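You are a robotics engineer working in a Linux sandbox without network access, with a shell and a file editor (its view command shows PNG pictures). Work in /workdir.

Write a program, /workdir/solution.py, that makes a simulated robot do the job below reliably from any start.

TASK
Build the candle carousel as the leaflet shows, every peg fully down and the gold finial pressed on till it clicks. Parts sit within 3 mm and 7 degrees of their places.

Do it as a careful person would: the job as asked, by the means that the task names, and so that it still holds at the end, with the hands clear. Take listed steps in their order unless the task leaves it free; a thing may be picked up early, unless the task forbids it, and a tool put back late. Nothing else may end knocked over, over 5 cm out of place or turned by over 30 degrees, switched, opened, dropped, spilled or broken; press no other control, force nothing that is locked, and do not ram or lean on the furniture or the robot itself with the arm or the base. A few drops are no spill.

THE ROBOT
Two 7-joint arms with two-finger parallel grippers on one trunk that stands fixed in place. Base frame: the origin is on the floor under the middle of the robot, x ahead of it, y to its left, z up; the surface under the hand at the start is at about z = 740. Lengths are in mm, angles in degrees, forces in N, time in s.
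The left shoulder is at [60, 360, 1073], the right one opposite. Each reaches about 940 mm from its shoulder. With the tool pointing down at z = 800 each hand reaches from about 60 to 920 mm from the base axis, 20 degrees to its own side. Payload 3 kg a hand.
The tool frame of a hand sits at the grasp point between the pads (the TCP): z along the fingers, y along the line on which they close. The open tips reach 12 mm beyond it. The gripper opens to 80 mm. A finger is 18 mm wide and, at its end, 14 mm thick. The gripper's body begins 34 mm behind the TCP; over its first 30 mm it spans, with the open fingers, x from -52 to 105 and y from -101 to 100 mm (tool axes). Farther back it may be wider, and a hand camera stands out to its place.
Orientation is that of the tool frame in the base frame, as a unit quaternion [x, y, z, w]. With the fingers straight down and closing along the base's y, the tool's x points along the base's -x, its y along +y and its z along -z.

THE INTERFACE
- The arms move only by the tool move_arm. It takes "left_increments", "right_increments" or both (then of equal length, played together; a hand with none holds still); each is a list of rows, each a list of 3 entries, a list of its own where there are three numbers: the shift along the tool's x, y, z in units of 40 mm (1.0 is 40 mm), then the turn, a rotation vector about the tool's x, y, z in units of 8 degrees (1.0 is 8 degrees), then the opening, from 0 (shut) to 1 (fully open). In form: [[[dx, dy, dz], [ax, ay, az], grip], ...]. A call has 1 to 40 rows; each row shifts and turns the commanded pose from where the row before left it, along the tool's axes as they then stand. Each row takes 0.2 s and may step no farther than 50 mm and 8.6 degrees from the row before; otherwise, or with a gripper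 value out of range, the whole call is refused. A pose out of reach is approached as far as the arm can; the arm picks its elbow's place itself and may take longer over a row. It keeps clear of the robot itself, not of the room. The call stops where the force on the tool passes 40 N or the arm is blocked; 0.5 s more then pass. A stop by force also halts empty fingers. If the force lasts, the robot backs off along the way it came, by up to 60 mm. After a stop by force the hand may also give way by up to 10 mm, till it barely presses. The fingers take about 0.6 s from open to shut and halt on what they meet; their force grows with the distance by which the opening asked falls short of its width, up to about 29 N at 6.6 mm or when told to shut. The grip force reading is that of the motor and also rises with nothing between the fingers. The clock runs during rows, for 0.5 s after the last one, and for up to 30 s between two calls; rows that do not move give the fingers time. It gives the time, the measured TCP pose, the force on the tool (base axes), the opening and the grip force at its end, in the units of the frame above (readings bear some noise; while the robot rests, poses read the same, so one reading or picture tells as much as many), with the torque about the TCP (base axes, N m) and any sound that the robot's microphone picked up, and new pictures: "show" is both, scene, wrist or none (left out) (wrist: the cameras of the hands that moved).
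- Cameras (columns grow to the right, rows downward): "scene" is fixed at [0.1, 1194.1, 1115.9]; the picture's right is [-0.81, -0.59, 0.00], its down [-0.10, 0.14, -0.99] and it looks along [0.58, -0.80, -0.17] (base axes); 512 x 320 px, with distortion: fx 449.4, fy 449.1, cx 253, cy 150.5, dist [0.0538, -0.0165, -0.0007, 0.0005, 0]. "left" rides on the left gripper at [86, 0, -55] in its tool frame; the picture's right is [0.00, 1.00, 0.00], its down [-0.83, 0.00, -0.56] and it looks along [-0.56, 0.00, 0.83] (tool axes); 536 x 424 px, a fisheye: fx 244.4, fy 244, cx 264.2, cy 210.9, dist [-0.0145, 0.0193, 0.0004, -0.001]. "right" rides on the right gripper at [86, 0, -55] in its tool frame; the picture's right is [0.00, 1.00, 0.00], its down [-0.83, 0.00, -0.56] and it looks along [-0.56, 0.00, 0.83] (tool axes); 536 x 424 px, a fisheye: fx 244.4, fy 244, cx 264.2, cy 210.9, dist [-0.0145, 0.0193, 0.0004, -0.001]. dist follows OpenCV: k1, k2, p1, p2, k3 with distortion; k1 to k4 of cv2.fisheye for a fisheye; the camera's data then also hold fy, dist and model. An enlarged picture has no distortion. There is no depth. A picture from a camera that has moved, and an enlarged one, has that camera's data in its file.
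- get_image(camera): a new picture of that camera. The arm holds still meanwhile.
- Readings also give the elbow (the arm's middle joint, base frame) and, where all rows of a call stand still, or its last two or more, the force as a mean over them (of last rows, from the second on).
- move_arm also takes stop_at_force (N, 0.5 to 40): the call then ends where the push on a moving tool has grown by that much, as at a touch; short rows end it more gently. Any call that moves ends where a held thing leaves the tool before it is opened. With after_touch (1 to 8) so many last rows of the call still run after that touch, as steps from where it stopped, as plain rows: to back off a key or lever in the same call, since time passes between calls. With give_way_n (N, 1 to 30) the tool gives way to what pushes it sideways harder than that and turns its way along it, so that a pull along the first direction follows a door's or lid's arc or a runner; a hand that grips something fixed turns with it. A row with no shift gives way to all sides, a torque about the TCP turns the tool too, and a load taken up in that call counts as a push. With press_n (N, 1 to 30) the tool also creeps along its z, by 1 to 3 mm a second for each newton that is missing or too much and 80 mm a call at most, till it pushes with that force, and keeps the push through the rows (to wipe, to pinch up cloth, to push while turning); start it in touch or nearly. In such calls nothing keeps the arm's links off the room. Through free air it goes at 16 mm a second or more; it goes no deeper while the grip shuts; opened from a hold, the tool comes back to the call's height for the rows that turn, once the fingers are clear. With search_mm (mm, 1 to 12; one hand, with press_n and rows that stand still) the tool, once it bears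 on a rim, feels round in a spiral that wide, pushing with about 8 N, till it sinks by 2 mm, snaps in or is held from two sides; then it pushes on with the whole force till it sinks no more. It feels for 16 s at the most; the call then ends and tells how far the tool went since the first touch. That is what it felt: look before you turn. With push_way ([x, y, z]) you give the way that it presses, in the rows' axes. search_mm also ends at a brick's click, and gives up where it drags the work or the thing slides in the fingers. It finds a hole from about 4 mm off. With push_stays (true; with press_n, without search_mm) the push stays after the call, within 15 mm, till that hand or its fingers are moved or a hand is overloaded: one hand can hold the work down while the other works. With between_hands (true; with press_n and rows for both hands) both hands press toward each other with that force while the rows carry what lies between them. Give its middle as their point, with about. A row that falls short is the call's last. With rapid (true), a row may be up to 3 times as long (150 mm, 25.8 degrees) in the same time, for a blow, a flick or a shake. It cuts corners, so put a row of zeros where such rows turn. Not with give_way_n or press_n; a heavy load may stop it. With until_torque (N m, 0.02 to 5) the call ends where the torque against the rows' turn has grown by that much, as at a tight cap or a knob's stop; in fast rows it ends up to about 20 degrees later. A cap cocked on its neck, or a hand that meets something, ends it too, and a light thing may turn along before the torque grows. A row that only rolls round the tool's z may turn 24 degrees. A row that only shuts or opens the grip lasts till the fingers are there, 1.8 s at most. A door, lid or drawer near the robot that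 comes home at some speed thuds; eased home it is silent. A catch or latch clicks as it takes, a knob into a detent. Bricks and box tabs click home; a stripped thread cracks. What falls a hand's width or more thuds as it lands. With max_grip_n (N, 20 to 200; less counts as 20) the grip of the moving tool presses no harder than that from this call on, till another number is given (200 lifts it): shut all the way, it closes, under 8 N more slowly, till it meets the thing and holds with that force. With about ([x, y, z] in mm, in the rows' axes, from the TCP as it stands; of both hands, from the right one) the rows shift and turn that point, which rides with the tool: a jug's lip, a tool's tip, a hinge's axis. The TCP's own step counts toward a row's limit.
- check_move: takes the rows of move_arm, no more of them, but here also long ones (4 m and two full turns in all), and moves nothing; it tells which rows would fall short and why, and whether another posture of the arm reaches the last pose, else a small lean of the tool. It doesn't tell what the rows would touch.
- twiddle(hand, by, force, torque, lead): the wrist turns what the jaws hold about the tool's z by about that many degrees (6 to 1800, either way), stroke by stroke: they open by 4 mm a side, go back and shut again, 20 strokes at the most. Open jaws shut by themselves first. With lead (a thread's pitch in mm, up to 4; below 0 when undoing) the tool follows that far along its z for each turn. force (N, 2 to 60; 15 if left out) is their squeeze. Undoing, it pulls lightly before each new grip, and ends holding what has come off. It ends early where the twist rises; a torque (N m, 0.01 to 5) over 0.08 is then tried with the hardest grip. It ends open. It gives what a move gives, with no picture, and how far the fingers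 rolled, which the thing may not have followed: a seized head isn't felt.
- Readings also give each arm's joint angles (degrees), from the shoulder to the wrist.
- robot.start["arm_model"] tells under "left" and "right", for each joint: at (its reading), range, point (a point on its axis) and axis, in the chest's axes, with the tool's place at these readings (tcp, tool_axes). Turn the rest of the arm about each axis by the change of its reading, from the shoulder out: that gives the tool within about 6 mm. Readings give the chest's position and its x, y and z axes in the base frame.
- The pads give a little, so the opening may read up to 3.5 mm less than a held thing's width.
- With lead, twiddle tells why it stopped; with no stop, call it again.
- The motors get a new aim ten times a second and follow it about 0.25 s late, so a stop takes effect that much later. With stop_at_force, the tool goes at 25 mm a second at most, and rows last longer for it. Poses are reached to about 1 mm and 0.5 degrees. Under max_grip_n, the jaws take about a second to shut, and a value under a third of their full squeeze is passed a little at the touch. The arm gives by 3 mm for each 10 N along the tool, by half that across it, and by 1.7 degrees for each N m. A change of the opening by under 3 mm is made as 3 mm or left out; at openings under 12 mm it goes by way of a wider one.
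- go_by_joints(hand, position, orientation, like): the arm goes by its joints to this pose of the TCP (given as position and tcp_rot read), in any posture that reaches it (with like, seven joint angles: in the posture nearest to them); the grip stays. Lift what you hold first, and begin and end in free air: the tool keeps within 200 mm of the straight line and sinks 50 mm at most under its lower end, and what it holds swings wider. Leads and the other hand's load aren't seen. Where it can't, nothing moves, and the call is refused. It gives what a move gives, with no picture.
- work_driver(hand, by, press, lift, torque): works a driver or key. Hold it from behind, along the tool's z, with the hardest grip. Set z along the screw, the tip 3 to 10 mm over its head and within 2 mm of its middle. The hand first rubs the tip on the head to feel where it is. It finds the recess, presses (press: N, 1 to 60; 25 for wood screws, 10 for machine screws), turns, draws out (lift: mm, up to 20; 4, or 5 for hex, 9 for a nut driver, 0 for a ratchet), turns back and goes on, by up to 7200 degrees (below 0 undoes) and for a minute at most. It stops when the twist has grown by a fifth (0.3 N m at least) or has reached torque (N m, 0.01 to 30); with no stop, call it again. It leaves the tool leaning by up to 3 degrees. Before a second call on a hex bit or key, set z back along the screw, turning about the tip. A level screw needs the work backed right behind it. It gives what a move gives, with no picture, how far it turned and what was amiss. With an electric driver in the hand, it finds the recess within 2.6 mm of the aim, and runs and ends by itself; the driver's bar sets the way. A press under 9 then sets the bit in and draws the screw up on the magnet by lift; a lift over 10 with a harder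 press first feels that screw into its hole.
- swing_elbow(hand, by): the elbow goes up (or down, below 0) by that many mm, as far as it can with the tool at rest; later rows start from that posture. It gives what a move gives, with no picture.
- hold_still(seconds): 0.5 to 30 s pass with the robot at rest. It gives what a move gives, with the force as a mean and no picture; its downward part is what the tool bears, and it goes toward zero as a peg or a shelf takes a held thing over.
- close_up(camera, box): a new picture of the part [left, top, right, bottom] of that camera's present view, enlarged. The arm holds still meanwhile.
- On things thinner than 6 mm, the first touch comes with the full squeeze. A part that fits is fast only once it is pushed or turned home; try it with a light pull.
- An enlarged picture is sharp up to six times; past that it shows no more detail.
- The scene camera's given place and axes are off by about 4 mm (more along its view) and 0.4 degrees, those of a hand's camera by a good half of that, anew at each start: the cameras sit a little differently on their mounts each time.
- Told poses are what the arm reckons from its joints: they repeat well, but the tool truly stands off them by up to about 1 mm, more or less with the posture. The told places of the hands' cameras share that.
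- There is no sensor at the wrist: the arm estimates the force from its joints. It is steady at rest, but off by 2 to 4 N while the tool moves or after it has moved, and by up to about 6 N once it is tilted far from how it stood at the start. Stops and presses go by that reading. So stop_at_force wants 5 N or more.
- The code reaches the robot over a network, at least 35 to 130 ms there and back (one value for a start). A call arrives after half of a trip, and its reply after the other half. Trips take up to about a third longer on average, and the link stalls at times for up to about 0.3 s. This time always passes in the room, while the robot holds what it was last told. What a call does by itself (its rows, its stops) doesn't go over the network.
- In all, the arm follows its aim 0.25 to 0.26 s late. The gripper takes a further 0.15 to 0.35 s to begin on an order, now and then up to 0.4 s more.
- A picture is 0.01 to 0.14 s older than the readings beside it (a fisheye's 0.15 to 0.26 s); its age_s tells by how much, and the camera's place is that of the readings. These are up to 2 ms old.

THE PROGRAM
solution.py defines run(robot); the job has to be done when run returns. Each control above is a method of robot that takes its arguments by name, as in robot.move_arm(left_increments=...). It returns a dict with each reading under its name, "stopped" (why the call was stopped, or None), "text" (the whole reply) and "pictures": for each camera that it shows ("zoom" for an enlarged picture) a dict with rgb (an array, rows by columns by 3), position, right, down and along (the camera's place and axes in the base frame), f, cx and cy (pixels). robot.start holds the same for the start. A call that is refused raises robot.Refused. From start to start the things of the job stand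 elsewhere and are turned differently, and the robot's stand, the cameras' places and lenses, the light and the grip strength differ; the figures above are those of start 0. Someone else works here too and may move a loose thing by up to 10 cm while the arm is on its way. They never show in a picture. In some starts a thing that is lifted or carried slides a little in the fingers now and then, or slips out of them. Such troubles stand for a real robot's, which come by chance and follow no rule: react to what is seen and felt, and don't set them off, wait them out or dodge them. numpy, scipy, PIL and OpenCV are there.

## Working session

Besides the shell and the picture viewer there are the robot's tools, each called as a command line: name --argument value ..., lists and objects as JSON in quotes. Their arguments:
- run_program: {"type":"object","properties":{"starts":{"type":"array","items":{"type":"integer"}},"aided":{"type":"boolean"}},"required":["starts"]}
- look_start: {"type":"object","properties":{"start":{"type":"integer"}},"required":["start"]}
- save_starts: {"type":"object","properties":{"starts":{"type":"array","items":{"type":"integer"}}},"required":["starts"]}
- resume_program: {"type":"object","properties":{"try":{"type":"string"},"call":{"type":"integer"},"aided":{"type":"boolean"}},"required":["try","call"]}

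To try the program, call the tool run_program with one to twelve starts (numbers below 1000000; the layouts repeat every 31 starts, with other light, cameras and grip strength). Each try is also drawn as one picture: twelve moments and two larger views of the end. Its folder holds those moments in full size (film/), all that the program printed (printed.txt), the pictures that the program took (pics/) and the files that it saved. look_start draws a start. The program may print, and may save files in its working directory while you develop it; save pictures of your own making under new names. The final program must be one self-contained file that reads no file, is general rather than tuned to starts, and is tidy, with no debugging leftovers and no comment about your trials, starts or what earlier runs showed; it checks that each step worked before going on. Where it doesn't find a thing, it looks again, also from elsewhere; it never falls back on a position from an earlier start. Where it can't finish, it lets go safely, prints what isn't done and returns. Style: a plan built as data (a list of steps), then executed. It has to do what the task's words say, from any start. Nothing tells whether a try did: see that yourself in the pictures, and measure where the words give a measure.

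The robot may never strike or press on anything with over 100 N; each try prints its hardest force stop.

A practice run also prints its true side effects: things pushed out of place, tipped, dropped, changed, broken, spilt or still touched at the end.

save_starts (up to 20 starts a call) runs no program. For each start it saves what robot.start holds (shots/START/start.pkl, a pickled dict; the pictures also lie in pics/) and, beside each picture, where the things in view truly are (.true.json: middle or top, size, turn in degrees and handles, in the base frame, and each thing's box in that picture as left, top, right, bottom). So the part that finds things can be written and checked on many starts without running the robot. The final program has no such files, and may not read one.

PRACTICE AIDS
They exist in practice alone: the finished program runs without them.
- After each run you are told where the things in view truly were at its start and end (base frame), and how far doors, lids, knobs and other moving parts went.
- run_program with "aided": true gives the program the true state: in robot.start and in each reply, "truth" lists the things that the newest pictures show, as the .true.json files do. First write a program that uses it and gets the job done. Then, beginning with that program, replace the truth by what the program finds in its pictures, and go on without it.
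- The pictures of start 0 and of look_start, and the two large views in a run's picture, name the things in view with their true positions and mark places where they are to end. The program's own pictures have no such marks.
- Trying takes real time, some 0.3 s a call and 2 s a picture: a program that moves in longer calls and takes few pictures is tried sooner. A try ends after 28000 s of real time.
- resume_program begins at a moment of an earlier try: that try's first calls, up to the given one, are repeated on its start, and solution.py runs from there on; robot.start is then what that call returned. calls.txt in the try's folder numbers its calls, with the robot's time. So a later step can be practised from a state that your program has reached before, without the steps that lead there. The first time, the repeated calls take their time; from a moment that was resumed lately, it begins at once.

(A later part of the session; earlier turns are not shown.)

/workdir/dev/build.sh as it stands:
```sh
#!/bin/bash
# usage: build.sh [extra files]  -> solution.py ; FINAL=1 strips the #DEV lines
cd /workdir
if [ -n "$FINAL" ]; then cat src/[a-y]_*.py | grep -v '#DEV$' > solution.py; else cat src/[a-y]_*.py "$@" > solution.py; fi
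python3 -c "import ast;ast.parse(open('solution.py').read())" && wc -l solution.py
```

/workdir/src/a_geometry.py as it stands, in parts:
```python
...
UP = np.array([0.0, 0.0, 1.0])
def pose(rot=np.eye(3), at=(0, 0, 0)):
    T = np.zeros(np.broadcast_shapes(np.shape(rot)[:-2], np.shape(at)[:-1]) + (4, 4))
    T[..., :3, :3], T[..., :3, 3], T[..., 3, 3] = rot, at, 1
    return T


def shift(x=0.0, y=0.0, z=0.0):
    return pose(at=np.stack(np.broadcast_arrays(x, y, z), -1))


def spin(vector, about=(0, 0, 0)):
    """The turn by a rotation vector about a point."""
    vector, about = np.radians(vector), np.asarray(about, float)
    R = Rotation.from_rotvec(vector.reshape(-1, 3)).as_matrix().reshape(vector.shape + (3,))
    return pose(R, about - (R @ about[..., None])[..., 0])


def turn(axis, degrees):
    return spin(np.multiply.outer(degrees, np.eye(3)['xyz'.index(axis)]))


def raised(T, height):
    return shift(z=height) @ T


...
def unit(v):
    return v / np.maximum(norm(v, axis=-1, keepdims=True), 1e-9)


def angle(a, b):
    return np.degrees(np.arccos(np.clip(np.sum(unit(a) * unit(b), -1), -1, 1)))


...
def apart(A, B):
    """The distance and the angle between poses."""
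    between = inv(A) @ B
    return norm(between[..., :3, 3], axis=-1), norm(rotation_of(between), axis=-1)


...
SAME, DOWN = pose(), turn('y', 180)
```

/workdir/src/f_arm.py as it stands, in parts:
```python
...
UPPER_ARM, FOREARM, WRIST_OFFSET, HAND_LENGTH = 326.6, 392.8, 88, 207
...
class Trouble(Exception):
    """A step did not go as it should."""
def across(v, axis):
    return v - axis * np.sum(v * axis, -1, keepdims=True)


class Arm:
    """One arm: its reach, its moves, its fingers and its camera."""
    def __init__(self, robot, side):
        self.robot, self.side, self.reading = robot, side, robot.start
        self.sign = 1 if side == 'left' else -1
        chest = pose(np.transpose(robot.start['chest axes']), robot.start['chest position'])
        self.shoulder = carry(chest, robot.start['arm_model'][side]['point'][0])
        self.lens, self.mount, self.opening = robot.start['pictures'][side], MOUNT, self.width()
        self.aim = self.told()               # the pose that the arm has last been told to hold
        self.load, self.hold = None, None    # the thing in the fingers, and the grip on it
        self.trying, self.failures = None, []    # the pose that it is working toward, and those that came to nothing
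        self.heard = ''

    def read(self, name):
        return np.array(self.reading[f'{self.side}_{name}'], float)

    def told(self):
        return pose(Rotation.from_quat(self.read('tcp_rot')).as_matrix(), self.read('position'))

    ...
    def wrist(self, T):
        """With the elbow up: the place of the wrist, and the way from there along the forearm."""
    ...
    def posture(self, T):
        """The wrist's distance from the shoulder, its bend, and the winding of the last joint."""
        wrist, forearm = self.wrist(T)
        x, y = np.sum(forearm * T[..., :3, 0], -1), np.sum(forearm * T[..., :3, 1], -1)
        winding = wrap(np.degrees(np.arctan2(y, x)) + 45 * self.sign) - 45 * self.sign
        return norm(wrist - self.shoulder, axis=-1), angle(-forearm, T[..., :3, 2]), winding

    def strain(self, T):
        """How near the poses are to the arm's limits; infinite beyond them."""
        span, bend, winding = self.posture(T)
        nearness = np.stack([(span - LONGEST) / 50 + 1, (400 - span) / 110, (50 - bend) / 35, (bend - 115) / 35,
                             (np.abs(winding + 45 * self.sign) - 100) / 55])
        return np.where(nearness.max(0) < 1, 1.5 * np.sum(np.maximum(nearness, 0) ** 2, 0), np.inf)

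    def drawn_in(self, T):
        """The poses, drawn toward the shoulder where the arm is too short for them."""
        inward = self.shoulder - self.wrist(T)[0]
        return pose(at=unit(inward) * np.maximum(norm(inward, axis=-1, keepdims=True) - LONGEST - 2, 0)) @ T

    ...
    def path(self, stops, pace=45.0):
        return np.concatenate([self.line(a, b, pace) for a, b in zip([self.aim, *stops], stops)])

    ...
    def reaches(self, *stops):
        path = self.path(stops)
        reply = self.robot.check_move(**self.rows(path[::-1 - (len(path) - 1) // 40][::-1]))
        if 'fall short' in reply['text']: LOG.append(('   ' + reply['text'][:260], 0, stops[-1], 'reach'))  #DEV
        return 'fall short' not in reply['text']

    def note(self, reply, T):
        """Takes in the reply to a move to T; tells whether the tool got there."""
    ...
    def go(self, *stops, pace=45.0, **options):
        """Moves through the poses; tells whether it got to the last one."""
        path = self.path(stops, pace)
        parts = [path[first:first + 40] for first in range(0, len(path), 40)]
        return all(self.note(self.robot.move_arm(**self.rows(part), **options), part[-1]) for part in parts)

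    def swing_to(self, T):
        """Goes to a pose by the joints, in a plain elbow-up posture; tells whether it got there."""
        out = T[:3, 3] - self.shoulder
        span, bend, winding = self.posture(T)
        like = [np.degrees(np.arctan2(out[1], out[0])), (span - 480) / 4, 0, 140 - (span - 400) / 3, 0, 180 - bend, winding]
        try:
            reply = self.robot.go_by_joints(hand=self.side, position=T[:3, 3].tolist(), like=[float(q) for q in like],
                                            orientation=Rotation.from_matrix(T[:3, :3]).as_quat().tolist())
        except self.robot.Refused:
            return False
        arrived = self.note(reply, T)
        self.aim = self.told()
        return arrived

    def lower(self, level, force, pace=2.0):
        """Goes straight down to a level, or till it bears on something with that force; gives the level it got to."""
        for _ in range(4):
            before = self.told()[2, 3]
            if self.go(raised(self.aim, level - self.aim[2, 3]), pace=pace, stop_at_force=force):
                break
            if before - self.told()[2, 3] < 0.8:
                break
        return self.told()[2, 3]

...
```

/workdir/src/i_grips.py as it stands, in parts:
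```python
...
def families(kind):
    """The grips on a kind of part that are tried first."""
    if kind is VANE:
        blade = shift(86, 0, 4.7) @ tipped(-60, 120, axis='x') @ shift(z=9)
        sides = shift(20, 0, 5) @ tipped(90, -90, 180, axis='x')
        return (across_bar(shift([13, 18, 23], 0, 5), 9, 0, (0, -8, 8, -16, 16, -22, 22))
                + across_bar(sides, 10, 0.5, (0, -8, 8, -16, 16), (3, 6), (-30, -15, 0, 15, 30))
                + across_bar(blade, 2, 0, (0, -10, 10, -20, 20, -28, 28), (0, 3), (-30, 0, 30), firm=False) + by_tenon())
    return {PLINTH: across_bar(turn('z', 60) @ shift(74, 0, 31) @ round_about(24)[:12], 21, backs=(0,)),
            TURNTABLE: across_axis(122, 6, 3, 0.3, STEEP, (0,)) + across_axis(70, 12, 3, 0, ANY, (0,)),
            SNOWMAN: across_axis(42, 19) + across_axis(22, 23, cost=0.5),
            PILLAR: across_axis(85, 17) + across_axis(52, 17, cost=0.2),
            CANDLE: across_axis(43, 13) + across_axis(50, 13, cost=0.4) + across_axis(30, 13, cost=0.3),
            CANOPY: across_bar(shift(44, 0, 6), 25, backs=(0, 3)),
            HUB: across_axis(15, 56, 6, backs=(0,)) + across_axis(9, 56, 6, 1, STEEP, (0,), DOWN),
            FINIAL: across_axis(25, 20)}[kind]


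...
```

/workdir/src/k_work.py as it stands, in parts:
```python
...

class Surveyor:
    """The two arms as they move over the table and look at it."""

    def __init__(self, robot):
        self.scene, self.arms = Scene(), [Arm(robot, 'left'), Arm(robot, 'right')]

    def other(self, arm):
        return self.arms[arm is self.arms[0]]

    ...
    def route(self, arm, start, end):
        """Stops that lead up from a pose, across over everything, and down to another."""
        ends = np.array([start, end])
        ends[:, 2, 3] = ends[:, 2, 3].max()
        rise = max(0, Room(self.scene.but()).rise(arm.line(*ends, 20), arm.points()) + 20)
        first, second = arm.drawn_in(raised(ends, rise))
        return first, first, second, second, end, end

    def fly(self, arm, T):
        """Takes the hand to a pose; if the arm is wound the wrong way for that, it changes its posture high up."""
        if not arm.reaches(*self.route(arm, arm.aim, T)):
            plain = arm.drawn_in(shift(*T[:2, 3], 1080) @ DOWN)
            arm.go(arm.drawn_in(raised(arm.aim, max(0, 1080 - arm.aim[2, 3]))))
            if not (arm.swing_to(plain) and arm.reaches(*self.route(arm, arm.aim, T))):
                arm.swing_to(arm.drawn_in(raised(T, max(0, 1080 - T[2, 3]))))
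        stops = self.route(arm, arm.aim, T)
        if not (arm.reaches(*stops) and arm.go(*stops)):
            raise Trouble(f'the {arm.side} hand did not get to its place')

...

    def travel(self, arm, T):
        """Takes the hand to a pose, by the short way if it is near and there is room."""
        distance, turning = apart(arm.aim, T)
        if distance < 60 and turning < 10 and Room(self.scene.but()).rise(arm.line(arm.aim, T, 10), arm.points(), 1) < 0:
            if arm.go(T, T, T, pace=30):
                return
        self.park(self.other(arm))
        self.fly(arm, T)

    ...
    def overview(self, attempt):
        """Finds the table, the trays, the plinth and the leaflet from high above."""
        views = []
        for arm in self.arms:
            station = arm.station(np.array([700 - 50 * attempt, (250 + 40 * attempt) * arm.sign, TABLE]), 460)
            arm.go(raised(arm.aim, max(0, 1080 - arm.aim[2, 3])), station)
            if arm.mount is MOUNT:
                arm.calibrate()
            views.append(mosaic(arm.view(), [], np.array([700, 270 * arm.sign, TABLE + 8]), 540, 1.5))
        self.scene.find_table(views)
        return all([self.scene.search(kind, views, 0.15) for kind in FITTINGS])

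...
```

View /workdir/runs/019_start3/film.png

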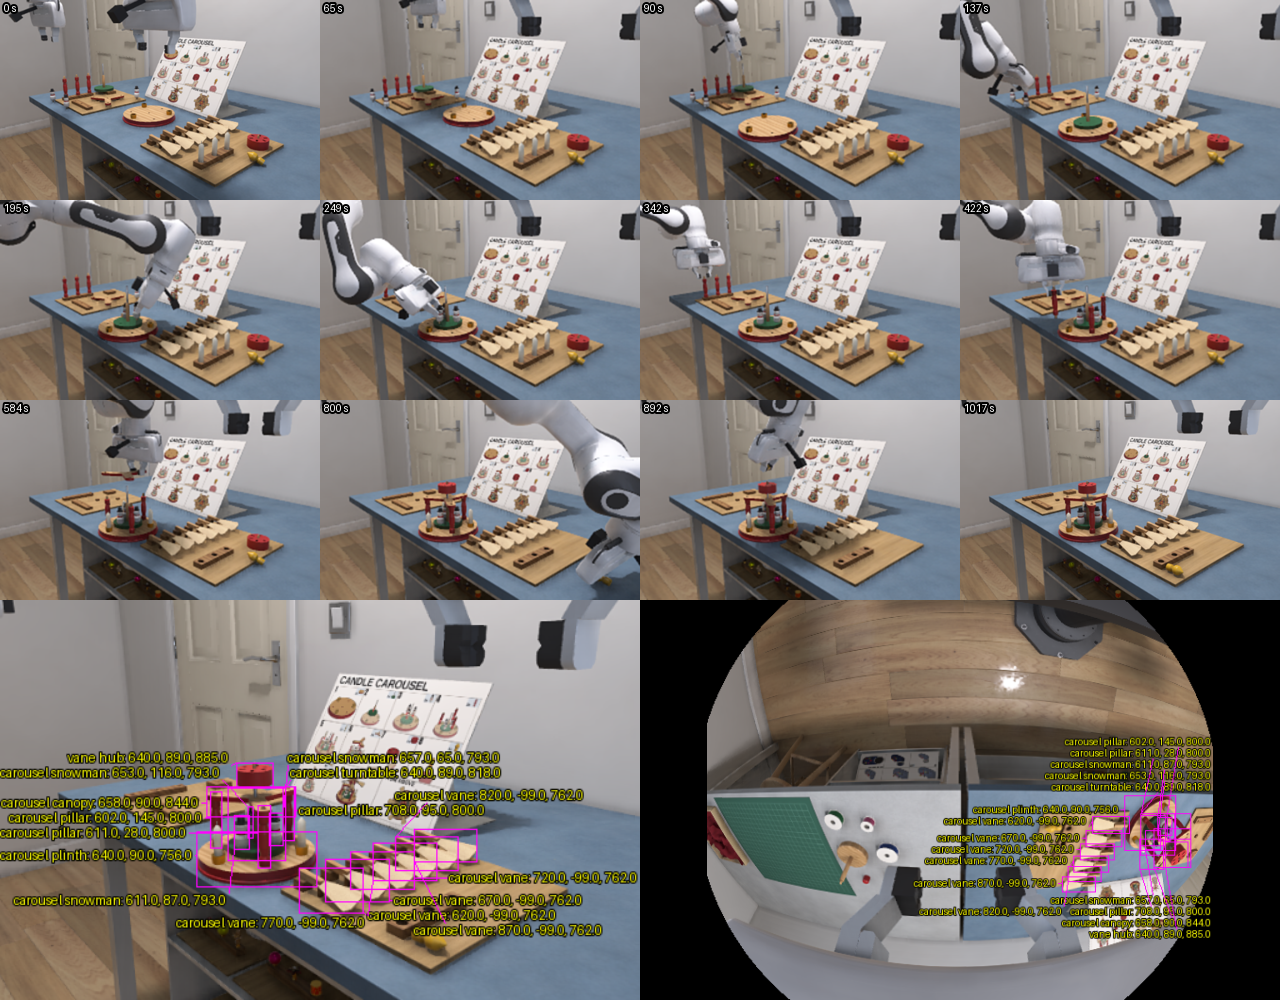

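```bash
cd /workdir && grep '^[12]' runs/019_start3/log.txt | grep -v ' False \| True ' | cut -c1-330 | awk '/CP 475/{f=1} f{print; n++} n>110{exit}'; grep -h '^3' runs/019_start10/log.txt | grep -a 'snap' | cut -c1-900
```

```text
1 CP 475 fetch ['hub']  real 1131
2   #478 t603.3 l n20 [ 380.7  480.5 1078.4] F[ 1.8 -0.4 -1.1] w34.2   
2   #481 t609.0 r n21 [ 793.  -235.7  811.8] F[ 0.9 -1.  -1.3] w76.0   
2   #482 picture
2   #483 t610.5 r n4 [ 826.7 -252.4  811.7] F[-0.1 -0.6 -0.1] w76.0   
2   #484 picture
1     review hub 0.66 [ 827.4 -249.7  747.1] [ 0.1  0.1 79.8]
2   #487 t613.9 r n8 [ 828.7 -247.5  811.9] F[-0.9 -2.7  0.2] w65.9   
2   #488 t615.0 r n3 [ 828.4 -247.8  786. ] F[ 1.  -1.3 -1.8] w65.9   
2   #489 t617.5 r n9 [ 828.3 -247.4  763.2] F[ 0.4 -0.9 -0.4] w65.9 {'stop_at_force': 8}  
2   #490 t619.1 r n1 [ 828.3 -247.4  763.2] F[ 0.5 -1.  -0.5] w54.7   
2   #491 t620.2 r n3 [ 827.8 -248.2  778.9] F[-0.3 -0.9 -1.5] w54.7   
2   #492 t621.4 r n3 [ 828.5 -247.5  809.4] F[ 0.  -0.8  0.5] w54.7   
2   #493 picture
1     grip w54.7 hub 0.84 [-0.7 -0.   0.6] [-0.1 -0.2 -0.1]
1 CP 493 set_in ['hub'] [640.  92. 869.] tilt 0 blind 0.0 real 1172
1     reach    right hand would fall short: row 12, 13, 14, 15 (row 12: joint 1 at its end (1 is at the shoulder); short by 15.0 mm and 1.0 degrees; another posture of the arm reaches the last pose) 0.00 [620.2 123.9 948.9] [  54.2 -171.4   -0. ]
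2   #495 t624.5 r n6 [ 820.  -250.2 1078.6] F[ 0.5 -0.9  0.3] w54.7   
1   REFUSED go_by_joints it found no way there; nothing moved
1   REFUSED go_by_joints it found no way there; nothing moved
1     reach    right hand would fall short: row 8, 9, 10, 11, 12 (row 8: joint 1 at its end (1 is at the shoulder); short by 31.0 mm and 3.0 degrees; another posture of the arm reaches the last pose) 0.00 [620.2 123.9 948.9] [  54.2 -171.4   -0. ]
1     TROUBLE the right hand did not get to its place 0.00 [0. 0. 0.] [0. 0. 0.]
1 CP 498 set_in ['hub'] [640.  92. 869.] tilt 0 blind 0.0 real 1182
1     reach    right hand would fall short: row 9, 10, 11 (row 9: joint 1 at its end (1 is at the shoulder); short by 14.0 mm and 1.0 degrees; another posture of the arm reaches the last pose) 0.00 [602.3  90.3 948.9] [ 132.6 -121.4    0.2]
2   #500 t625.7 r n1 [ 820.3 -249.7 1078.2] F[ 0.9 -1.4  0.2] w54.7   
1   REFUSED go_by_joints it found no way there; nothing moved
1   REFUSED go_by_joints it found no way there; nothing moved
1     reach    right hand would fall short: row 9, 10, 11 (row 9: joint 1 at its end (1 is at the shoulder); short by 8.0 mm and 0.0 degrees; another posture of the arm reaches the last pose) 0.00 [602.3  90.3 948.9] [ 132.6 -121.4    0.2]
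1     TROUBLE the right hand did not get to its place 0.00 [0. 0. 0.] [0. 0. 0.]
1 CP 503 set_in ['hub'] [640.  92. 869.] tilt 0 blind 0.0 real 1187
1     reach    right hand would fall short: row 12, 13 (row 12: joint 1 at its end (1 is at the shoulder); short by 24.0 mm and 5.0 degrees; another posture of the arm reaches the last pose) 0.00 [622.5  58.  948.9] [175.7 -38.8   0.3]
2   #505 t626.8 r n1 [ 820.3 -249.7 1078.2] F[ 0.9 -1.4  0.3] w54.7   
1   REFUSED go_by_joints it found no way there; nothing moved
1   REFUSED go_by_joints it found no way there; nothing moved
1     reach    right hand would fall short: row 12, 13 (row 12: joint 1 at its end (1 is at the shoulder); short by 25.0 mm and 5.0 degrees; another posture of the arm reaches the last pose) 0.00 [622.5  58.  948.9] [175.7 -38.8   0.3]
1     TROUBLE the right hand did not get to its place 0.00 [0. 0. 0.] [0. 0. 0.]
1 CP 508 set_in ['hub'] [640.  92. 869.] tilt 0 blind 0.0 real 1191
1     reach    right hand would fall short: row 14, 15, 16 (row 14: joint 1 at its end (1 is at the shoulder); short by 8.0 mm and 2.0 degrees; another posture of the arm reaches the last pose) 0.00 [626.2  56.3 948.9] [ -38.8 -175.6   -0.2]
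2   #510 t627.9 r n1 [ 820.2 -250.  1078.9] F[ 1.1 -1.6 -0.1] w54.7   
1   REFUSED go_by_joints it found no way there; nothing moved
1   REFUSED go_by_joints it found no way there; nothing moved
1     reach    right hand would fall short: row 14, 15, 16 (row 14: joint 1 at its end (1 is at the shoulder); short by 9.0 mm and 2.0 degrees; another posture of the arm reaches the last pose) 0.00 [626.2  56.3 948.9] [ -38.8 -175.6   -0.2]
1     TROUBLE the right hand did not get to its place 0.00 [0. 0. 0.] [0. 0. 0.]
1 CP 513 set_in ['hub'] [640.  92. 869.] tilt 0 blind 0.0 real 1194
1     reach    right hand would fall short: row 14, 15, 16, 17, 18, 19, 20, 21 (row 14: joint 1 at its end (1 is at the shoulder); short by 24.0 mm and 7.0 degrees; another posture of the arm reaches the last pose) 0.00 [616.9 121.5 948.9] [171.6  54.2   0.3]
2   #515 t629.1 r n1 [ 820.2 -249.8 1078.8] F[ 1.  -1.6 -0.2] w54.7   
1   REFUSED go_by_joints it found no way there; nothing moved
1   REFUSED go_by_joints it found no way there; nothing moved
1     reach    right hand would fall short: row 13, 14, 15, 16, 17, 18, 19, 20, 21 (row 13: joint 1 at its end (1 is at the shoulder); short by 3.0 mm and 1.0 degrees; another posture of the arm reaches the last pose) 0.00 [616.9 121.5 948.9] [171.6  54.2   0.3]
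1     TROUBLE the right hand did not get to its place 0.00 [0. 0. 0.] [0. 0. 0.]
1 CP 518 set_in ['hub'] [640.  92. 869.] tilt 0 blind 0.0 real 1199
1     reach    right hand would fall short: row 8, 9, 10, 11, 12 (row 8: joint 1 at its end (1 is at the shoulder); short by 25.0 mm and 2.0 degrees; another posture of the arm reaches the last pose) 0.00 [620.2 123.9 948.9] [  54.2 -171.4   -0. ]
2   #520 t630.2 r n1 [ 820.2 -249.8 1078.8] F[ 1.1 -1.6 -0.2] w54.7   
1   REFUSED go_by_joints it found no way there; nothing moved
1   REFUSED go_by_joints it found no way there; nothing moved
1     reach    right hand would fall short: row 8, 9, 10, 11, 12 (row 8: joint 1 at its end (1 is at the shoulder); short by 26.0 mm and 3.0 degrees; another posture of the arm reaches the last pose) 0.00 [620.2 123.9 948.9] [  54.2 -171.4   -0. ]
1     TROUBLE the right hand did not get to its place 0.00 [0. 0. 0.] [0. 0. 0.]
1 CP 523 set_in ['hub'] [640.  92. 869.] tilt 0 blind 0.0 real 1203
1     reach    right hand would fall short: row 9, 10, 11 (row 9: joint 1 at its end (1 is at the shoulder); short by 12.0 mm and 1.0 degrees; another posture of the arm reaches the last pose) 0.00 [602.3  90.3 948.9] [ 132.6 -121.4    0.2]
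2   #525 t631.3 r n1 [ 820.2 -249.8 1078.8] F[ 1.2 -1.8 -0.2] w54.7   
1   REFUSED go_by_joints it found no way there; nothing moved
1   REFUSED go_by_joints it found no way there; nothing moved
1     reach    right hand would fall short: row 9, 10, 11 (row 9: joint 1 at its end (1 is at the shoulder); short by 13.0 mm and 1.0 degrees; another posture of the arm reaches the last pose) 0.00 [602.3  90.3 948.9] [ 132.6 -121.4    0.2]
1     TROUBLE the right hand did not get to its place 0.00 [0. 0. 0.] [0. 0. 0.]
1 CP 528 set_in ['hub'] [640.  92. 869.] tilt 0 blind 0.0 real 1206
1     reach    right hand would fall short: row 12, 13 (row 12: joint 1 at its end (1 is at the shoulder); short by 28.0 mm and 6.0 degrees; another posture of the arm reaches the last pose) 0.00 [622.5  58.  948.9] [175.7 -38.8   0.3]
2   #530 t632.4 r n1 [ 820.1 -249.8 1079.9] F[ 1.2 -0.5  1.1] w54.7   
1   #531 t638.9 r n0 [ 622.9   57.9 1079.4] F[ 2.5 -2.7  0.1] w54.7    JOINTS
2   #534 t645.2 r n28 [622.4  57.3 949.4] F[ 0.  -2.  -1.3] w54.7   
2   #535 picture
2   #536 t646.6 r n4 [638.6  91.9 948.9] F[ 1.  -2.7 -0.4] w54.7   
2   #537 picture
1     grip w54.7 hub 0.80 [-0.  -0.   0.1] [0.1 0.  0.2]
1     base plinth 0.42 [-0.6 -0.3 -0.2] [-0.1  0.2 -0.1]
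2   #538 t648.8 r n4 [638.4  90.9 907.1] F[ 0.9 -1.3 -0.2] w54.7   
2   #539 t650.1 r n4 [637.3  91.7 906.9] F[ 1.3 -1.4 -0.3] w54.7   
2   #540 t653.3 r n13 [638.7  92.  886. ] F[ 1.7 -1.7  6. ] w54.7 {'stop_at_force': 8}  
1     down hub 0.44 [ 0.8 -0.2  0.4] [0. 0. 0.]
2   #541 t654.4 r n3 [639.5  92.5 885.8] F[ 1.3 -1.7 14.5] w54.7 {'stop_at_force': 12}  
1     pushed  hub 0.24 [1.6 0.3 0.2] [0. 0. 0.]
2   #542 t656.0 r n1 [639.5  92.4 885.8] F[ 1.4 -2.   0.5] w64.4   
2   #543 t657.6 r n5 [638.3  92.1 912.1] F[ 1.2 -2.5  0.7] w64.4   
2   #544 picture
1     seated hub 0.86 [ 0.6  0.5 -0.2] [-0.1  0.  -0.1]
1 CP 544 fetch ['finial']  real 1269
2   #547 t662.3 r n16 [ 783.  -262.9  810.2] F[ 2.2 -2.9 -0.2] w39.6   
2   #548 picture
2   #549 t663.7 r n4 [ 748.3 -278.6  810.7] F[-0.5 -2.7  0. ] w39.6   
2   #550 picture
1     review finial 0.70 [ 757.8 -305.6  749.1] [-62.9  30.   86.7]
2   #551 t665.5 r n3 [ 747.  -278.8  810.8] F[ 0.8 -3.   1. ] w29.5   
2   #552 t666.7 r n3 [ 747.3 -279.5  785.6] F[ 1.9 -2.7 -2.4] w29.5   
2   #553 t669.0 r n9 [ 749.  -285.5  764.8] F[ 1.1 -2.2 -0.1] w29.5 {'stop_at_force': 8}  
2   #554 t670.0 r n1 [ 749.4 -285.7  765.1] F[ 1.6 -2.1 -0.2] w19.4   
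2   #555 t671.1 r n3 [ 750.  -285.4  780.8] F[ 2.  -2.9 -3.1] w19.4   
2   #556 t672.3 r n3 [ 749.5 -285.9  811.5] F[ 0.7 -1.9 -0.8] w19.4   
2   #557 picture
1     grip w19.4 finial 0.66 [-1.4 -0.9  0.5] [-2.3  0.2 -1.8]
1 CP 557 set_in ['finial'] [640.  91. 893.] tilt 45 blind 0.0 real 1292
2   #560 t676.8 r n17 [607.3  74.8 948.8] F[ 1.3  0.6 -0.2] w19.4   
2   #561 picture
2   #562 t678.2 r n4 [641.5  88.6 947.7] F[-0.4  1.5  0.3] w19.4   
2   #563 picture
1     grip w19.4 finial 0.47 [-0.2  0.   0. ] [ 0.1 -0.  -0.2]
1     base hub 0.79 [0.8 1.3 0.5] [ 0.  -0.   0.1]
2   #564 t680.0 r n3 [642.2  90.2 932.5] F[-0.3  1.   1.5] w19.4   
2   #565 t681.4 r n4 [642.2  90.3 932.1] F[0.6 0.8 1. ] w19.4   
2   #566 t683.1 r n9 [643.1  90.5 929.2] F[-0.4 -1.   0.5] w19.4 {'stop_at_force': 8} stopped in row 6 (right hand): the force on the tool changed 
2   #567 t684.4 r n7 [643.1  90.1 929.1] F[-0.5 -0.1  1.6] w19.4 {'stop_at_force': 8} stopped in row 4 (right hand): the force on the tool changed 
1     down finial 9.43 [1.3 0.4 9.4] [0. 0. 0.]
2   #568 t687.6 r n13 [642.1  94.5 918. ] F[-2.1  6.7 21.4] w19.4 {'stop_at_force': 34}  
3      t: 1106.6 | left_position: [381.5, 480.2, 1079.8] | left_tcp_rot: [0.004, 1.0, 0.001, -0.001] | left_ft_force: [0.8, -0.7, -1.1] | left_torque: [0.08, 0.06, 0.1] | left_width: 34.4 | left_grip_force: 0.1 | left_joint angles: [19.3, -45.8, -34.8, 151.1, -25.8, 71.1, 2.0] | left_elbow: [-94.2, 463.9, 1342.0] | right_position: [636.9, 10.7, 915.5] | right_tcp_rot: [0.813, -0.437, -0.337, -0.185] | right_ft_force: [-0.3, -2.8, 21.0] | right_torque: [0.15, -0.29, 0.01] | right_width: 20.0 | right_grip_force: 26.4 | right_joint angles: [23.1, 40.3, -1.0, 86.6, 48.0, 71.7, -124.9] | right_elbow: [306.2, -257.1, 1261.0] | right joints allow a turn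 about the tool's z of: [250.0, -90.0] | chest position: [-0.4, 0.1, 1072.9] | chest axes: [[1.0, 0.0, 0.0004], [0.0, 1.0, 0.0], [-0.0004, 0.0, 1.0]] | heard: snap
```

```bash
cd /workdir && sed -n 488,496p runs/019_start3/calls.txt | cut -c1-300; grep -ah '^3' runs/019_start3/log.txt | sed 's/.*t: \([0-9.]*\) .*left_position: \(\[[^]]*\]\).*left_joint angles: \(\[[^]]*\]\).*right_position: \(\[[^]]*\]\).*right_joint angles: \(\[[^]]*\]\).*/\1 L \2 \3 R \4 \5/' | cut -c1-220 | head -40; python3 - <<'E'
import pickle
s=pickle.load(open('/workdir/runs/019_start3/start.pkl','rb'))
print(s['arm_model']['right']); print(s['arm_model']['left']['range'])
E
```

```text
488 615.0 s move_arm
489 617.5 s move_arm
490 619.1 s move_arm
491 620.2 s move_arm
492 621.4 s move_arm
493 621.4 s close_up
494 621.9 s check_move
495 624.5 s move_arm
496 624.7 s check_move
162.5 L [653.4, 121.2, 806.6] [-24.1, 58.6, 47.8, 93.6, -14.0, 57.2, -107.6] R [379.5, -479.9, 1079.9] [-0.2, -40.3, -18.3, 152.7, -13.0, 66.5, -9.1]
235.9 L [604.3, 93.1, 815.6] [-7.6, 43.5, 22.5, 129.2, -36.0, -28.8, -10.8] R [379.5, -479.6, 1079.9] [-0.3, -40.3, -18.2, 152.7, -12.9, 66.5, -9.1]
237.2 L [604.2, 93.0, 815.5] [-7.6, 43.6, 22.4, 129.2, -35.9, -29.1, -11.0] R [379.5, -479.7, 1079.9] [-0.3, -40.3, -18.2, 152.7, -12.9, 66.5, -9.1]
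240.2 L [604.9, 93.6, 815.2] [-8.0, 43.5, 22.8, 129.1, -36.0, -28.3, -10.4] R [379.5, -479.7, 1079.9] [-0.3, -40.3, -18.2, 152.7, -12.9, 66.5, -9.1]
241.4 L [604.9, 93.4, 815.1] [-8.0, 43.5, 22.8, 129.1, -36.0, -28.2, -10.4] R [379.5, -479.6, 1079.9] [-0.3, -40.3, -18.2, 152.7, -12.9, 66.5, -9.1]
244.4 L [604.6, 94.7, 815.3] [-8.1, 43.6, 22.7, 129.2, -36.2, -28.7, -10.5] R [379.5, -479.7, 1079.8] [-0.3, -40.3, -18.2, 152.7, -12.9, 66.5, -9.1]
245.8 L [604.5, 94.7, 815.2] [-8.0, 43.7, 22.6, 129.3, -36.1, -29.1, -10.7] R [379.5, -479.7, 1079.9] [-0.3, -40.3, -18.2, 152.7, -12.9, 66.5, -9.1]
248.7 L [603.8, 94.9, 815.2] [-7.9, 43.4, 22.5, 129.3, -36.3, -28.4, -10.9] R [379.5, -479.6, 1079.9] [-0.3, -40.3, -18.2, 152.7, -12.9, 66.5, -9.1]
250.0 L [603.7, 94.9, 815.2] [-7.8, 43.5, 22.4, 129.3, -36.3, -28.8, -11.1] R [379.5, -479.7, 1079.9] [-0.3, -40.3, -18.2, 152.7, -12.9, 66.5, -9.1]
253.0 L [602.2, 93.5, 814.9] [-7.6, 43.3, 22.5, 129.6, -35.7, -28.7, -10.7] R [379.5, -479.6, 1079.9] [-0.3, -40.3, -18.2, 152.7, -12.9, 66.5, -9.1]
254.2 L [602.2, 93.5, 814.9] [-7.6, 43.3, 22.5, 129.6, -35.7, -28.7, -10.7] R [379.5, -479.6, 1079.9] [-0.3, -40.3, -18.2, 152.7, -12.9, 66.5, -9.1]
257.2 L [602.9, 92.3, 814.8] [-7.5, 43.4, 22.5, 129.4, -35.6, -28.6, -10.7] R [379.5, -479.7, 1079.9] [-0.3, -40.3, -18.2, 152.7, -12.9, 66.5, -9.1]
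258.5 L [602.7, 92.4, 814.7] [-7.4, 43.5, 22.4, 129.4, -35.5, -29.0, -10.8] R [379.5, -479.7, 1079.9] [-0.3, -40.3, -18.2, 152.7, -12.9, 66.5, -9.1]
261.4 L [604.8, 92.1, 814.7] [-7.5, 43.6, 22.5, 129.0, -35.7, -28.7, -10.8] R [379.5, -479.7, 1079.8] [-0.3, -40.3, -18.2, 152.7, -12.9, 66.5, -9.1]
262.7 L [604.5, 92.1, 814.6] [-7.4, 43.7, 22.4, 129.1, -35.6, -29.0, -10.9] R [379.5, -479.7, 1079.9] [-0.3, -40.3, -18.2, 152.7, -12.9, 66.5, -9.1]
273.3 L [604.6, 93.7, 805.0] [-17.4, 50.3, 28.9, 125.1, -49.7, -26.0, -10.9] R [379.5, -479.7, 1079.8] [-0.3, -40.3, -18.2, 152.7, -12.9, 66.5, -9.1]
275.8 L [604.3, 94.2, 804.8] [-17.6, 50.6, 28.9, 125.0, -50.1, -26.2, -11.0] R [379.5, -479.6, 1079.9] [-0.3, -40.3, -18.2, 152.7, -12.9, 66.5, -9.1]
400.6 L [705.9, 96.4, 835.0] [-23.3, 67.9, 63.5, 86.2, -63.2, 67.2, -93.1] R [379.8, -479.6, 1079.6] [-0.4, -40.2, -18.1, 152.7, -12.8, 66.4, -9.2]
430.0 L [600.5, 146.7, 834.0] [-45.5, 61.6, 67.3, 115.2, -53.8, 51.8, -65.9] R [380.0, -479.4, 1079.7] [-0.4, -40.2, -18.1, 152.7, -12.8, 66.4, -9.2]
431.2 L [600.6, 146.7, 834.0] [-45.4, 61.5, 67.3, 115.1, -53.7, 51.9, -65.9] R [379.9, -479.4, 1079.7] [-0.4, -40.2, -18.1, 152.7, -12.8, 66.4, -9.2]
432.6 L [600.7, 146.4, 834.0] [-45.3, 61.4, 67.2, 115.1, -53.5, 51.8, -66.0] R [379.9, -479.4, 1079.7] [-0.4, -40.2, -18.1, 152.7, -12.8, 66.4, -9.2]
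479.0 L [380.1, 480.4, 1079.6] [-143.3, 58.2, 132.7, 149.9, -39.3, 80.2, 14.8] R [682.4, 29.9, 804.2] [38.3, 54.6, -12.5, 75.5, 30.9, 55.1, -113.2]
480.3 L [380.1, 480.4, 1079.6] [-143.3, 58.2, 132.7, 149.9, -39.3, 80.2, 14.8] R [682.4, 29.9, 804.2] [38.2, 54.6, -12.4, 75.5, 30.8, 55.1, -113.1]
481.8 L [380.2, 480.4, 1079.6] [-143.3, 58.2, 132.7, 149.9, -39.3, 80.2, 14.8] R [682.5, 29.9, 804.1] [38.0, 54.6, -12.2, 75.5, 30.5, 55.1, -113.0]
512.6 L [380.1, 480.4, 1079.6] [-143.2, 58.2, 132.7, 149.9, -39.3, 80.3, 14.8] R [567.7, 85.6, 815.7] [72.3, 49.2, -36.2, 94.9, 36.8, 48.5, 15.5]
514.7 L [380.1, 480.4, 1079.6] [-143.2, 58.2, 132.7, 149.9, -39.3, 80.3, 14.8] R [568.0, 85.0, 804.6] [71.6, 50.3, -35.4, 94.6, 37.2, 47.6, 15.2]
516.0 L [380.1, 480.4, 1079.6] [-143.2, 58.2, 132.7, 149.9, -39.3, 80.3, 14.8] R [567.9, 85.3, 804.6] [71.5, 50.3, -35.3, 94.6, 37.1, 47.6, 15.3]
517.4 L [380.1, 480.4, 1079.6] [-143.2, 58.2, 132.7, 149.9, -39.3, 80.3, 14.8] R [568.0, 85.5, 804.6] [71.4, 50.2, -35.1, 94.5, 36.9, 47.6, 15.4]
557.3 L [672.8, 161.2, 804.6] [-136.5, -57.9, 135.6, 86.0, 64.9, 83.1, -152.4] R [381.0, -479.4, 1081.6] [42.3, -63.1, -49.9, 149.0, -43.5, 84.7, 18.6]
559.8 L [673.1, 161.1, 804.6] [-136.6, -58.2, 135.5, 85.6, 64.9, 83.6, -152.3] R [381.0, -479.4, 1081.6] [42.3, -63.1, -49.9, 149.0, -43.5, 84.7, 18.6]
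683.1 L [380.2, 480.0, 1078.8] [-75.1, -55.5, 45.4, 150.2, 37.2, 78.4, -54.1] R [643.1, 90.5, 929.2] [36.2, 43.0, -10.4, 81.7, 59.0, 66.8, -112.8]
684.4 L [380.2, 480.0, 1078.8] [-75.1, -55.5, 45.4, 150.2, 37.2, 78.4, -54.1] R [643.1, 90.1, 929.1] [36.1, 43.0, -10.3, 81.7, 58.9, 66.8, -112.8]
690.7 L [380.2, 480.2, 1078.7] [-75.1, -55.5, 45.4, 150.2, 37.1, 78.4, -54.1] R [642.0, 97.8, 911.6] [35.4, 44.7, -8.4, 81.4, 59.7, 64.8, -114.3]
729.8 L [380.3, 480.0, 1078.8] [-74.9, -55.4, 45.3, 150.2, 37.0, 78.3, -54.0] R [643.2, 85.7, 930.7] [47.0, 38.7, -21.2, 92.3, 74.4, 57.4, -114.4]
731.2 L [380.2, 480.0, 1078.8] [-74.9, -55.4, 45.3, 150.2, 37.0, 78.3, -54.0] R [643.1, 85.1, 930.9] [46.8, 38.6, -21.0, 92.5, 74.6, 57.2, -114.8]
748.7 L [380.2, 480.1, 1078.8] [-74.9, -55.3, 45.3, 150.2, 37.0, 78.3, -53.9] R [722.9, -364.3, 756.5] [25.8, 54.8, -32.0, 91.6, 41.9, 51.0, -160.4]
777.9 L [380.2, 480.0, 1078.8] [-74.8, -55.2, 45.2, 150.2, 36.9, 78.2, -53.9] R [640.5, 87.0, 929.5] [61.1, 37.2, -31.8, 100.4, 91.8, 43.8, -108.5]
779.2 L [380.2, 480.0, 1078.8] [-74.8, -55.2, 45.2, 150.2, 36.9, 78.2, -53.9] R [640.1, 87.5, 929.4] [61.1, 37.2, -31.7, 100.4, 91.4, 43.6, -108.0]
785.7 L [380.2, 480.2, 1078.8] [-74.8, -55.2, 45.2, 150.2, 36.9, 78.2, -53.8] R [642.2, 94.9, 911.3] [59.1, 39.3, -29.1, 98.9, 94.9, 43.0, -111.8]
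826.4 L [380.2, 480.1, 1078.8] [-74.7, -55.1, 45.2, 150.2, 36.8, 78.1, -53.8] R [644.6, 86.3, 930.5] [46.6, 56.2, -34.9, 65.6, 72.4, 92.6, -124.8]
{'at': [19.24, 2.84, 4.66, 121.7, -0.21, 55.42, 24.05], 'range': [[-164.0, 164.0], [-99.0, 99.0], [-164.0, 164.0], [6.0, 174.0], [-164.0, 164.0], [-33.0, 179.0], [-209.0, 119.0]], 'point': [[60.0, -360.0, 0.0], [60.0, -360.0, 0.0], [74.8, -354.8, 315.6], [150.1, -321.4, 311.5], [481.9, -173.8, 161.8], [481.9, -173.8, 161.8], [562.3, -137.8, 54.9]], 'axis': [[0.0, 0.0, 1.0], [-0.3296, 0.9441, 0.0], [0.0468, 0.0164, 0.9988], [-0.4051, 0.9143, 0.004], [0.7522, 0.3358, -0.5669], [-0.407, 0.9134, 0.0009], [0.0003, 0.0012, -1.0]], 'slides': [False, False, False, False, False, False, False], 'tcp': [562.3, -137.7, -45.1], 'tool_axes': [[-1.0, 0.0006, -0.0003], [0.0006, 1.0, 0.0012], [0.0003, 0.0012, -1.0]]}
[[-164.0, 164.0], [-99.0, 99.0], [-164.0, 164.0], [6.0, 174.0], [-164.0, 164.0], [-33.0, 179.0], [-209.0, 119.0]]
```

```bash
cd /workdir && grep '^[12]' runs/019_start3/log.txt | grep -v ' False \| True ' | cut -c1-200 | awk '/#568 /{f=1} f{print; n++} n>32{exit}'; grep -a '^[12].*stopped' runs/019_start3/log.txt | grep -v "stop_at_force': 8\|stop_at_force': 12" | cut -c1-200; grep -a 'down finial\|review finial' runs/019_start3/log.txt
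```

```text
2   #568 t687.6 r n13 [642.1  94.5 918. ] F[-2.1  6.7 21.4] w19.4 {'stop_at_force': 34}  
2   #569 t689.5 r n7 [641.3  97.  910.9] F[-4.1  9.4 34.2] w19.4 {'stop_at_force': 34}  
2   #570 t690.7 r n4 [642.   97.8 911.6] F[-0.1  1.4  4.9] w19.4 {'stop_at_force': 34} stopped in row 4 (right hand): the force on the tool passed  
1     pushed  finial -8.07 [ 0.2  8.1 -8.1] [0. 0. 0.]
2   #571 t692.0 r n4 [642.2  97.5 939.2] F[ 1.9 -0.1  0.8] w19.4   
2   #572 t693.5 r n4 [606.7  75.2 947.2] F[-0.3  1.3 -0.9] w19.4   
2   #573 picture
2   #574 t694.9 r n4 [641.4  89.9 947.5] F[0.7 0.2 0.8] w19.4   
2   #575 picture
1     grip w19.4 finial 0.23 [-19.   -0.5  12.1] [-0.4 63.1  2.6]
1     base hub 0.79 [ 0.1 -0.3  0.1] [ 0.1 -0.   0.7]
1     TROUBLE the finial has shifted in the fingers 0.00 [0. 0. 0.] [0. 0. 0.]
1 CP 575 lay_down  [ 720. -379.  753.] z [0.   0.99 0.1 ] real 1354
2   #578 t700.6 r n19 [ 720.3 -360.   775.8] F[ 0.8  1.3 -0.2] w19.4   
2   #579 t702.0 r n4 [ 720.7 -360.7  760.4] F[2.5 0.4 0.1] w19.4 {'stop_at_force': 8}  
2   #580 t703.0 r n1 [ 720.7 -360.7  760.3] F[2.4 0.3 0.1] w34.2   
2   #581 t704.1 r n3 [ 720.7 -369.1  779.7] F[-0.5  0.9 -1.7] w34.2   
1 CP 581 fetch ['finial']  real 1368
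2   #584 t708.0 r n14 [ 682.6 -339.4  802.3] F[ 0.8 -2.8 -0.9] w40.3   
2   #585 picture
2   #586 t709.4 r n4 [ 720.2 -340.1  801.3] F[ 1.1 -1.  -2.2] w40.3   
2   #587 picture
1     review finial 0.75 [ 720.7 -382.4  749.3] [-63.1  63.1  71.8]
2   #588 t711.7 r n3 [ 721.8 -343.8  802.1] F[-0.4 -1.7 -1.8] w30.2   
2   #589 t712.9 r n3 [ 721.  -344.7  776.7] F[-0.2 -3.1 -0.5] w30.2   
2   #590 t715.2 r n9 [ 721.3 -356.7  760.1] F[ 0.8 -1.9 -2.1] w30.2 {'stop_at_force': 8}  
2   #591 t716.4 r n1 [ 720.9 -356.8  760. ] F[ 1.5 -1.7 -1.8] w19.1   
2   #592 t717.5 r n3 [ 720.8 -356.9  776.4] F[ 0.2 -1.7 -2.2] w19.1   
2   #593 t718.7 r n3 [ 720.8 -356.8  806.4] F[ 1.6 -3.7  0.4] w19.1   
2   #594 picture
1     grip w19.1 finial 0.55 [-2.9  0.1 -0.9] [-0.   5.6 -0.3]
1 CP 594 set_in ['finial'] [641.  92. 894.] tilt 51 blind 0.2 real 1394
2   #597 t723.7 r n20 [679.8  88.8 949.9] F[1.6 0.2 0.7] w19.1   
2   #570 t690.7 r n4 [642.   97.8 911.6] F[-0.1  1.4  4.9] w19.4 {'stop_at_force': 34} stopped in row 4 (right hand): the force on the tool passed  
2   #646 t785.7 r n4 [642.2  94.9 911.3] F[-0.1  2.1  1.8] w19.4 {'stop_at_force': 34} stopped in row 4 (right hand): the force on the tool passed  
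2   #722 t886.8 r n8 [643.9  91.9 909.4] F[0.8 0.5 3.4] w15.1 {'stop_at_force': 34} stopped in row 8 (right hand): the force on the tool passed  
2   #757 t939.3 r n8 [643.4  91.8 909.7] F[ 0.8 -0.8  1.2] w15.1 {'stop_at_force': 34} stopped in row 7 (right hand): the force on the tool passed  
1     review finial 0.70 [ 757.8 -305.6  749.1] [-62.9  30.   86.7]
1     down finial 9.43 [1.3 0.4 9.4] [0. 0. 0.]
1     review finial 0.75 [ 720.7 -382.4  749.3] [-63.1  63.1  71.8]
1     down finial 9.47 [ 1.  -0.3  9.5] [0. 0. 0.]
1     review finial 0.40 [ 731.1 -364.1  747.3] [-83.9  36.9 110.5]
1     down finial 9.24 [0.  0.2 9.2] [0. 0. 0.]
1     review finial 0.79 [ 718.9 -385.5  749.5] [-63.7  61.8  69.3]
1     down finial 10.06 [-0.2 -0.4 10.1] [0. 0. 0.]
1     review finial 0.70 [ 624.8 -246.5  756.8] [ 69.7  61.4 -65.9]
1     down finial 9.77 [ 1.1 -0.3  9.8] [0. 0. 0.]
1     review finial 0.76 [ 632.8 -242.3  758.3] [ 65.4  60.5 -73. ]
1     down finial 9.82 [ 0.8 -0.4  9.8] [0. 0. 0.]
1     review finial 0.74 [ 628.7 -236.5  758.1] [ 62.5  66.7 -79.2]
1     down finial 9.70 [ 0.4 -0.5  9.7] [0. 0. 0.]
```

```bash
cd /workdir && cp -r src /tmp/src_ctx4 && python3 - <<'E'
import re
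def sub(path, old, new, count=1):
    s=open(path).read()
    assert old in s, (path, old)
    open(path,'w').write(s.replace(old,new,count))
# posture
sub('src/f_arm.py', '''    def strain(self, T):''', '''    def plain_joints(self, T):
        """The joint angles for a pose with the elbow straight up."""
        (wrist, forearm), (span, bend, winding) = self.wrist(T), self.posture(T)
        out, under = wrist - self.shoulder, unit(across(-UP, forearm))
        cosines = [(UPPER_ARM ** 2 + b ** 2 - c ** 2) / (2 * UPPER_ARM * b) for b, c in ((span, FOREARM), (FOREARM, span))]
        at_shoulder, at_elbow = np.degrees(np.arccos(np.clip(cosines, -1, 1)))
        sweep, roll = np.degrees(np.arctan2([out[1], T[:3, 2] @ np.cross(under, forearm)], [out[0], T[:3, 2] @ under]))
        return np.array([-self.sign * sweep, angle(out, UP) - at_shoulder - 14.6, 0, 206.7 - at_elbow,
                         -self.sign * roll, bend, self.sign * winding])

    def wound_up(self):
        return np.abs(self.read('joint angles') - self.plain_joints(self.aim))[[0, 2]].max() > 55

    def strain(self, T):''')
sub('src/f_arm.py', '''        out = T[:3, 3] - self.shoulder
        span, bend, winding = self.posture(T)
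        like = [np.degrees(np.arctan2(out[1], out[0])), (span - 480) / 4, 0, 140 - (span - 400) / 3, 0, 180 - bend, winding]
        try:
            reply = self.robot.go_by_joints(hand=self.side, position=T[:3, 3].tolist(), like=[float(q) for q in like],
''', '''        try:
            reply = self.robot.go_by_joints(hand=self.side, position=T[:3, 3].tolist(), like=self.plain_joints(T).tolist(),
''')
E
cat > /tmp/t_like.py <<'E'
import sys,pickle; sys.path.insert(0,'/workdir/dev')
from lib import *
class R: start=pickle.load(open('/workdir/runs/019_start3/start.pkl','rb'))
def fk(side,q):
    m=R.start['arm_model'][side]; T=pose()
    for p,a,d in zip(m['point'],m['axis'],np.array(q)-m['at']): T=T@spin(np.array(a)*d,p)
    chest=pose(np.transpose(R.start['chest axes']),R.start['chest position'])
    return chest@T@pose(np.transpose(m['tool_axes']),m['tcp'])
for side in ('left','right'):
    a=Arm(R,side); print(a.read('joint angles'), a.plain_joints(a.told()).round(1))
    for T in [shift(640,50,900)@turn('x',40)@DOWN, shift(700,-50,800)@turn('y',-30)@turn('z',70)@DOWN, shift(700,200*a.sign,800)@turn('x',-45)@turn('z',-60)@DOWN, shift(600,560*a.sign,1150)@DOWN, shift(620,540*a.sign,1130)@DOWN]:
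        q=a.plain_joints(T); print(q.round(1), np.round(apart(fk(side,q),T),1))
E
cat dev/lib.py; dev/build.sh dev/dbg.py; python3 /tmp/t_like.py
```

```text
import glob,pickle,json,sys,time
for _f in sorted(glob.glob('/workdir/src/[a-y]_*.py')):
    exec(compile(open(_f).read(),_f,'exec'))
def draw(view,items,solids=None,scale=1.0,im=None):
    if im is None: im=cv2.resize(np.ascontiguousarray(view.picture['rgb'][...,::-1]),None,fx=scale,fy=scale,interpolation=cv2.INTER_CUBIC)
    for shape,T in items:
        rows=shape.outline(carry(inv(T),view.eye)); P=carry(T,rows[:,:3])
        S=place_planes(T,shape.solids)
        if solids is not None: S=np.concatenate([S,solids])
        for u in view.project(P[view.visible(P,S)]):
            q=((u+.5)*scale-.5).round().astype(int); im[q[1],q[0]]=(0,255,0); im[min(q[1]+1,im.shape[0]-1),q[0]]=(255,0,255)
    return im
def grid(ims,cols,path='/workdir/view/a.png',flip=True,labels=None):
    H=max(i.shape[0] for i in ims);W=max(i.shape[1] for i in ims)
    M=np.zeros(((len(ims)+cols-1)//cols*H,cols*W,3),np.uint8)
    for k,i in enumerate(ims):
        i=np.ascontiguousarray(i[::-1,::-1] if flip else i)
        if labels: cv2.putText(i,str(labels[k]),(3,14),0,.45,(0,255,255),1)
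        M[k//cols*H:k//cols*H+i.shape[0],k%cols*W:k%cols*W+i.shape[1]]=i
    cv2.imwrite(path,M)
np.set_printoptions(precision=2,suppress=True,linewidth=150)
2006 solution.py
[  1.1 -12.8   0.5 140.    0.1  52.9   1.7] [  1.7 -12.8   0.  139.9   0.   53.6   1.8]
[ 37.2  45.7   0.   76.6 -30.9  85.9  47.1] [2.5 0.7]
[  32.9   51.1    0.    89.5  -49.    21.1 -213.7] [14.1  0.7]
[   5.3   43.8    0.    99.5   61.8   53.  -100.9] [5.5 0.6]
[-20.3   2.5   0.  103.7   0.   74.4 -20.3] [2.4 0.7]
[-17.8   5.1   0.  103.4   0.   72.2 -17.8] [2.4 0.7]
[ 19.2   2.8   4.7 121.7  -0.2  55.4  24.1] [ 23.8   2.9   0.  121.6   0.1  56.1  23.8]
[ 30.5  34.3   0.  101.3  60.7  39.4 -16.4] [7.9 0.6]
[ 25.2  44.3   0.  104.4 -70.5  13.1  22.3] [52.2  0.6]
[ 24.3  52.8   0.   81.2 -42.1  74.1 106.5] [2.8 0.6]
[-20.3   2.5   0.  103.7   0.   74.4 -20.3] [2.3 0.6]
[-17.8   5.    0.  103.5   0.   72.2 -17.8] [2.3 0.6]
```

```bash
cd /workdir && python3 - <<'E'
def sub(path, old, new, count=1):
    s=open(path).read()
    assert old in s, (path, old)
    open(path,'w').write(s.replace(old,new,count))
def between(path, a, b, new):
    s=open(path).read(); i=s.index(a); j=s.index(b,i)
    open(path,'w').write(s[:i]+new+s[j:])
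K='src/k_work.py'; L='src/l_build.py'; J='src/j_plan.py'; F='src/f_arm.py'
between(K,'    def fly(self, arm, T):','    def travel(', '''    def unwind(self, arm, T):
        """Goes up and then by the joints, in a plain posture, to high over a pose."""
        arm.go(arm.drawn_in(raised(arm.aim, max(0, HIGH - arm.aim[2, 3]))))
        over = arm.drawn_in(raised(T, max(0, HIGH - T[2, 3])))
        if not arm.swing_to(over):
            arm.go(arm.home)
            arm.swing_to(arm.home) or arm.lift_elbow() and arm.swing_to(arm.home)
            arm.swing_to(over)

    def fly(self, arm, T):
        """Takes the hand to a pose, over everything."""
        if arm.wound_up() or not arm.reaches(*self.route(arm, arm.aim, T)):
            self.unwind(arm, T)
            if not arm.reaches(*self.route(arm, arm.aim, T)):
                raise Trouble(f'the {arm.side} hand cannot reach its place')
        if not arm.go(*self.route(arm, arm.aim, T)):
            raise Trouble(f'the {arm.side} hand did not get to its place')

    def park(self, arm):
        if apart(arm.aim, arm.home)[0] > 20:
            self.fly(arm, arm.home)

''')
sub(K,'class Surveyor:','HIGH = 1090    # a height at which a hand and its load clear everything\n\n\nclass Surveyor:')
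sub(K,'max(0, 1080 - arm.aim[2, 3])), station)','max(0, HIGH - arm.aim[2, 3])), station)')
sub(F,"        self.lens, self.mount,","        self.home = shift(620, 540 * self.sign, 1140) @ DOWN\n        self.lens, self.mount,")
sub(F,'    def lower(self, level','''    def lift_elbow(self):
        return self.note(self.robot.swing_elbow(hand=self.side, by=200), self.aim)

    def lower(self, level''')
sub('src/i_grips.py','shift(74, 0, 31)','shift(74, 0, 35)')
E
grep -n "lever\|13, 18, 23" src/*.py
```

```text
src/i_grips.py:53:        return (across_bar(shift([13, 18, 23], 0, 5), 9, 0, (0, -8, 8, -16, 16, -22, 22))
```

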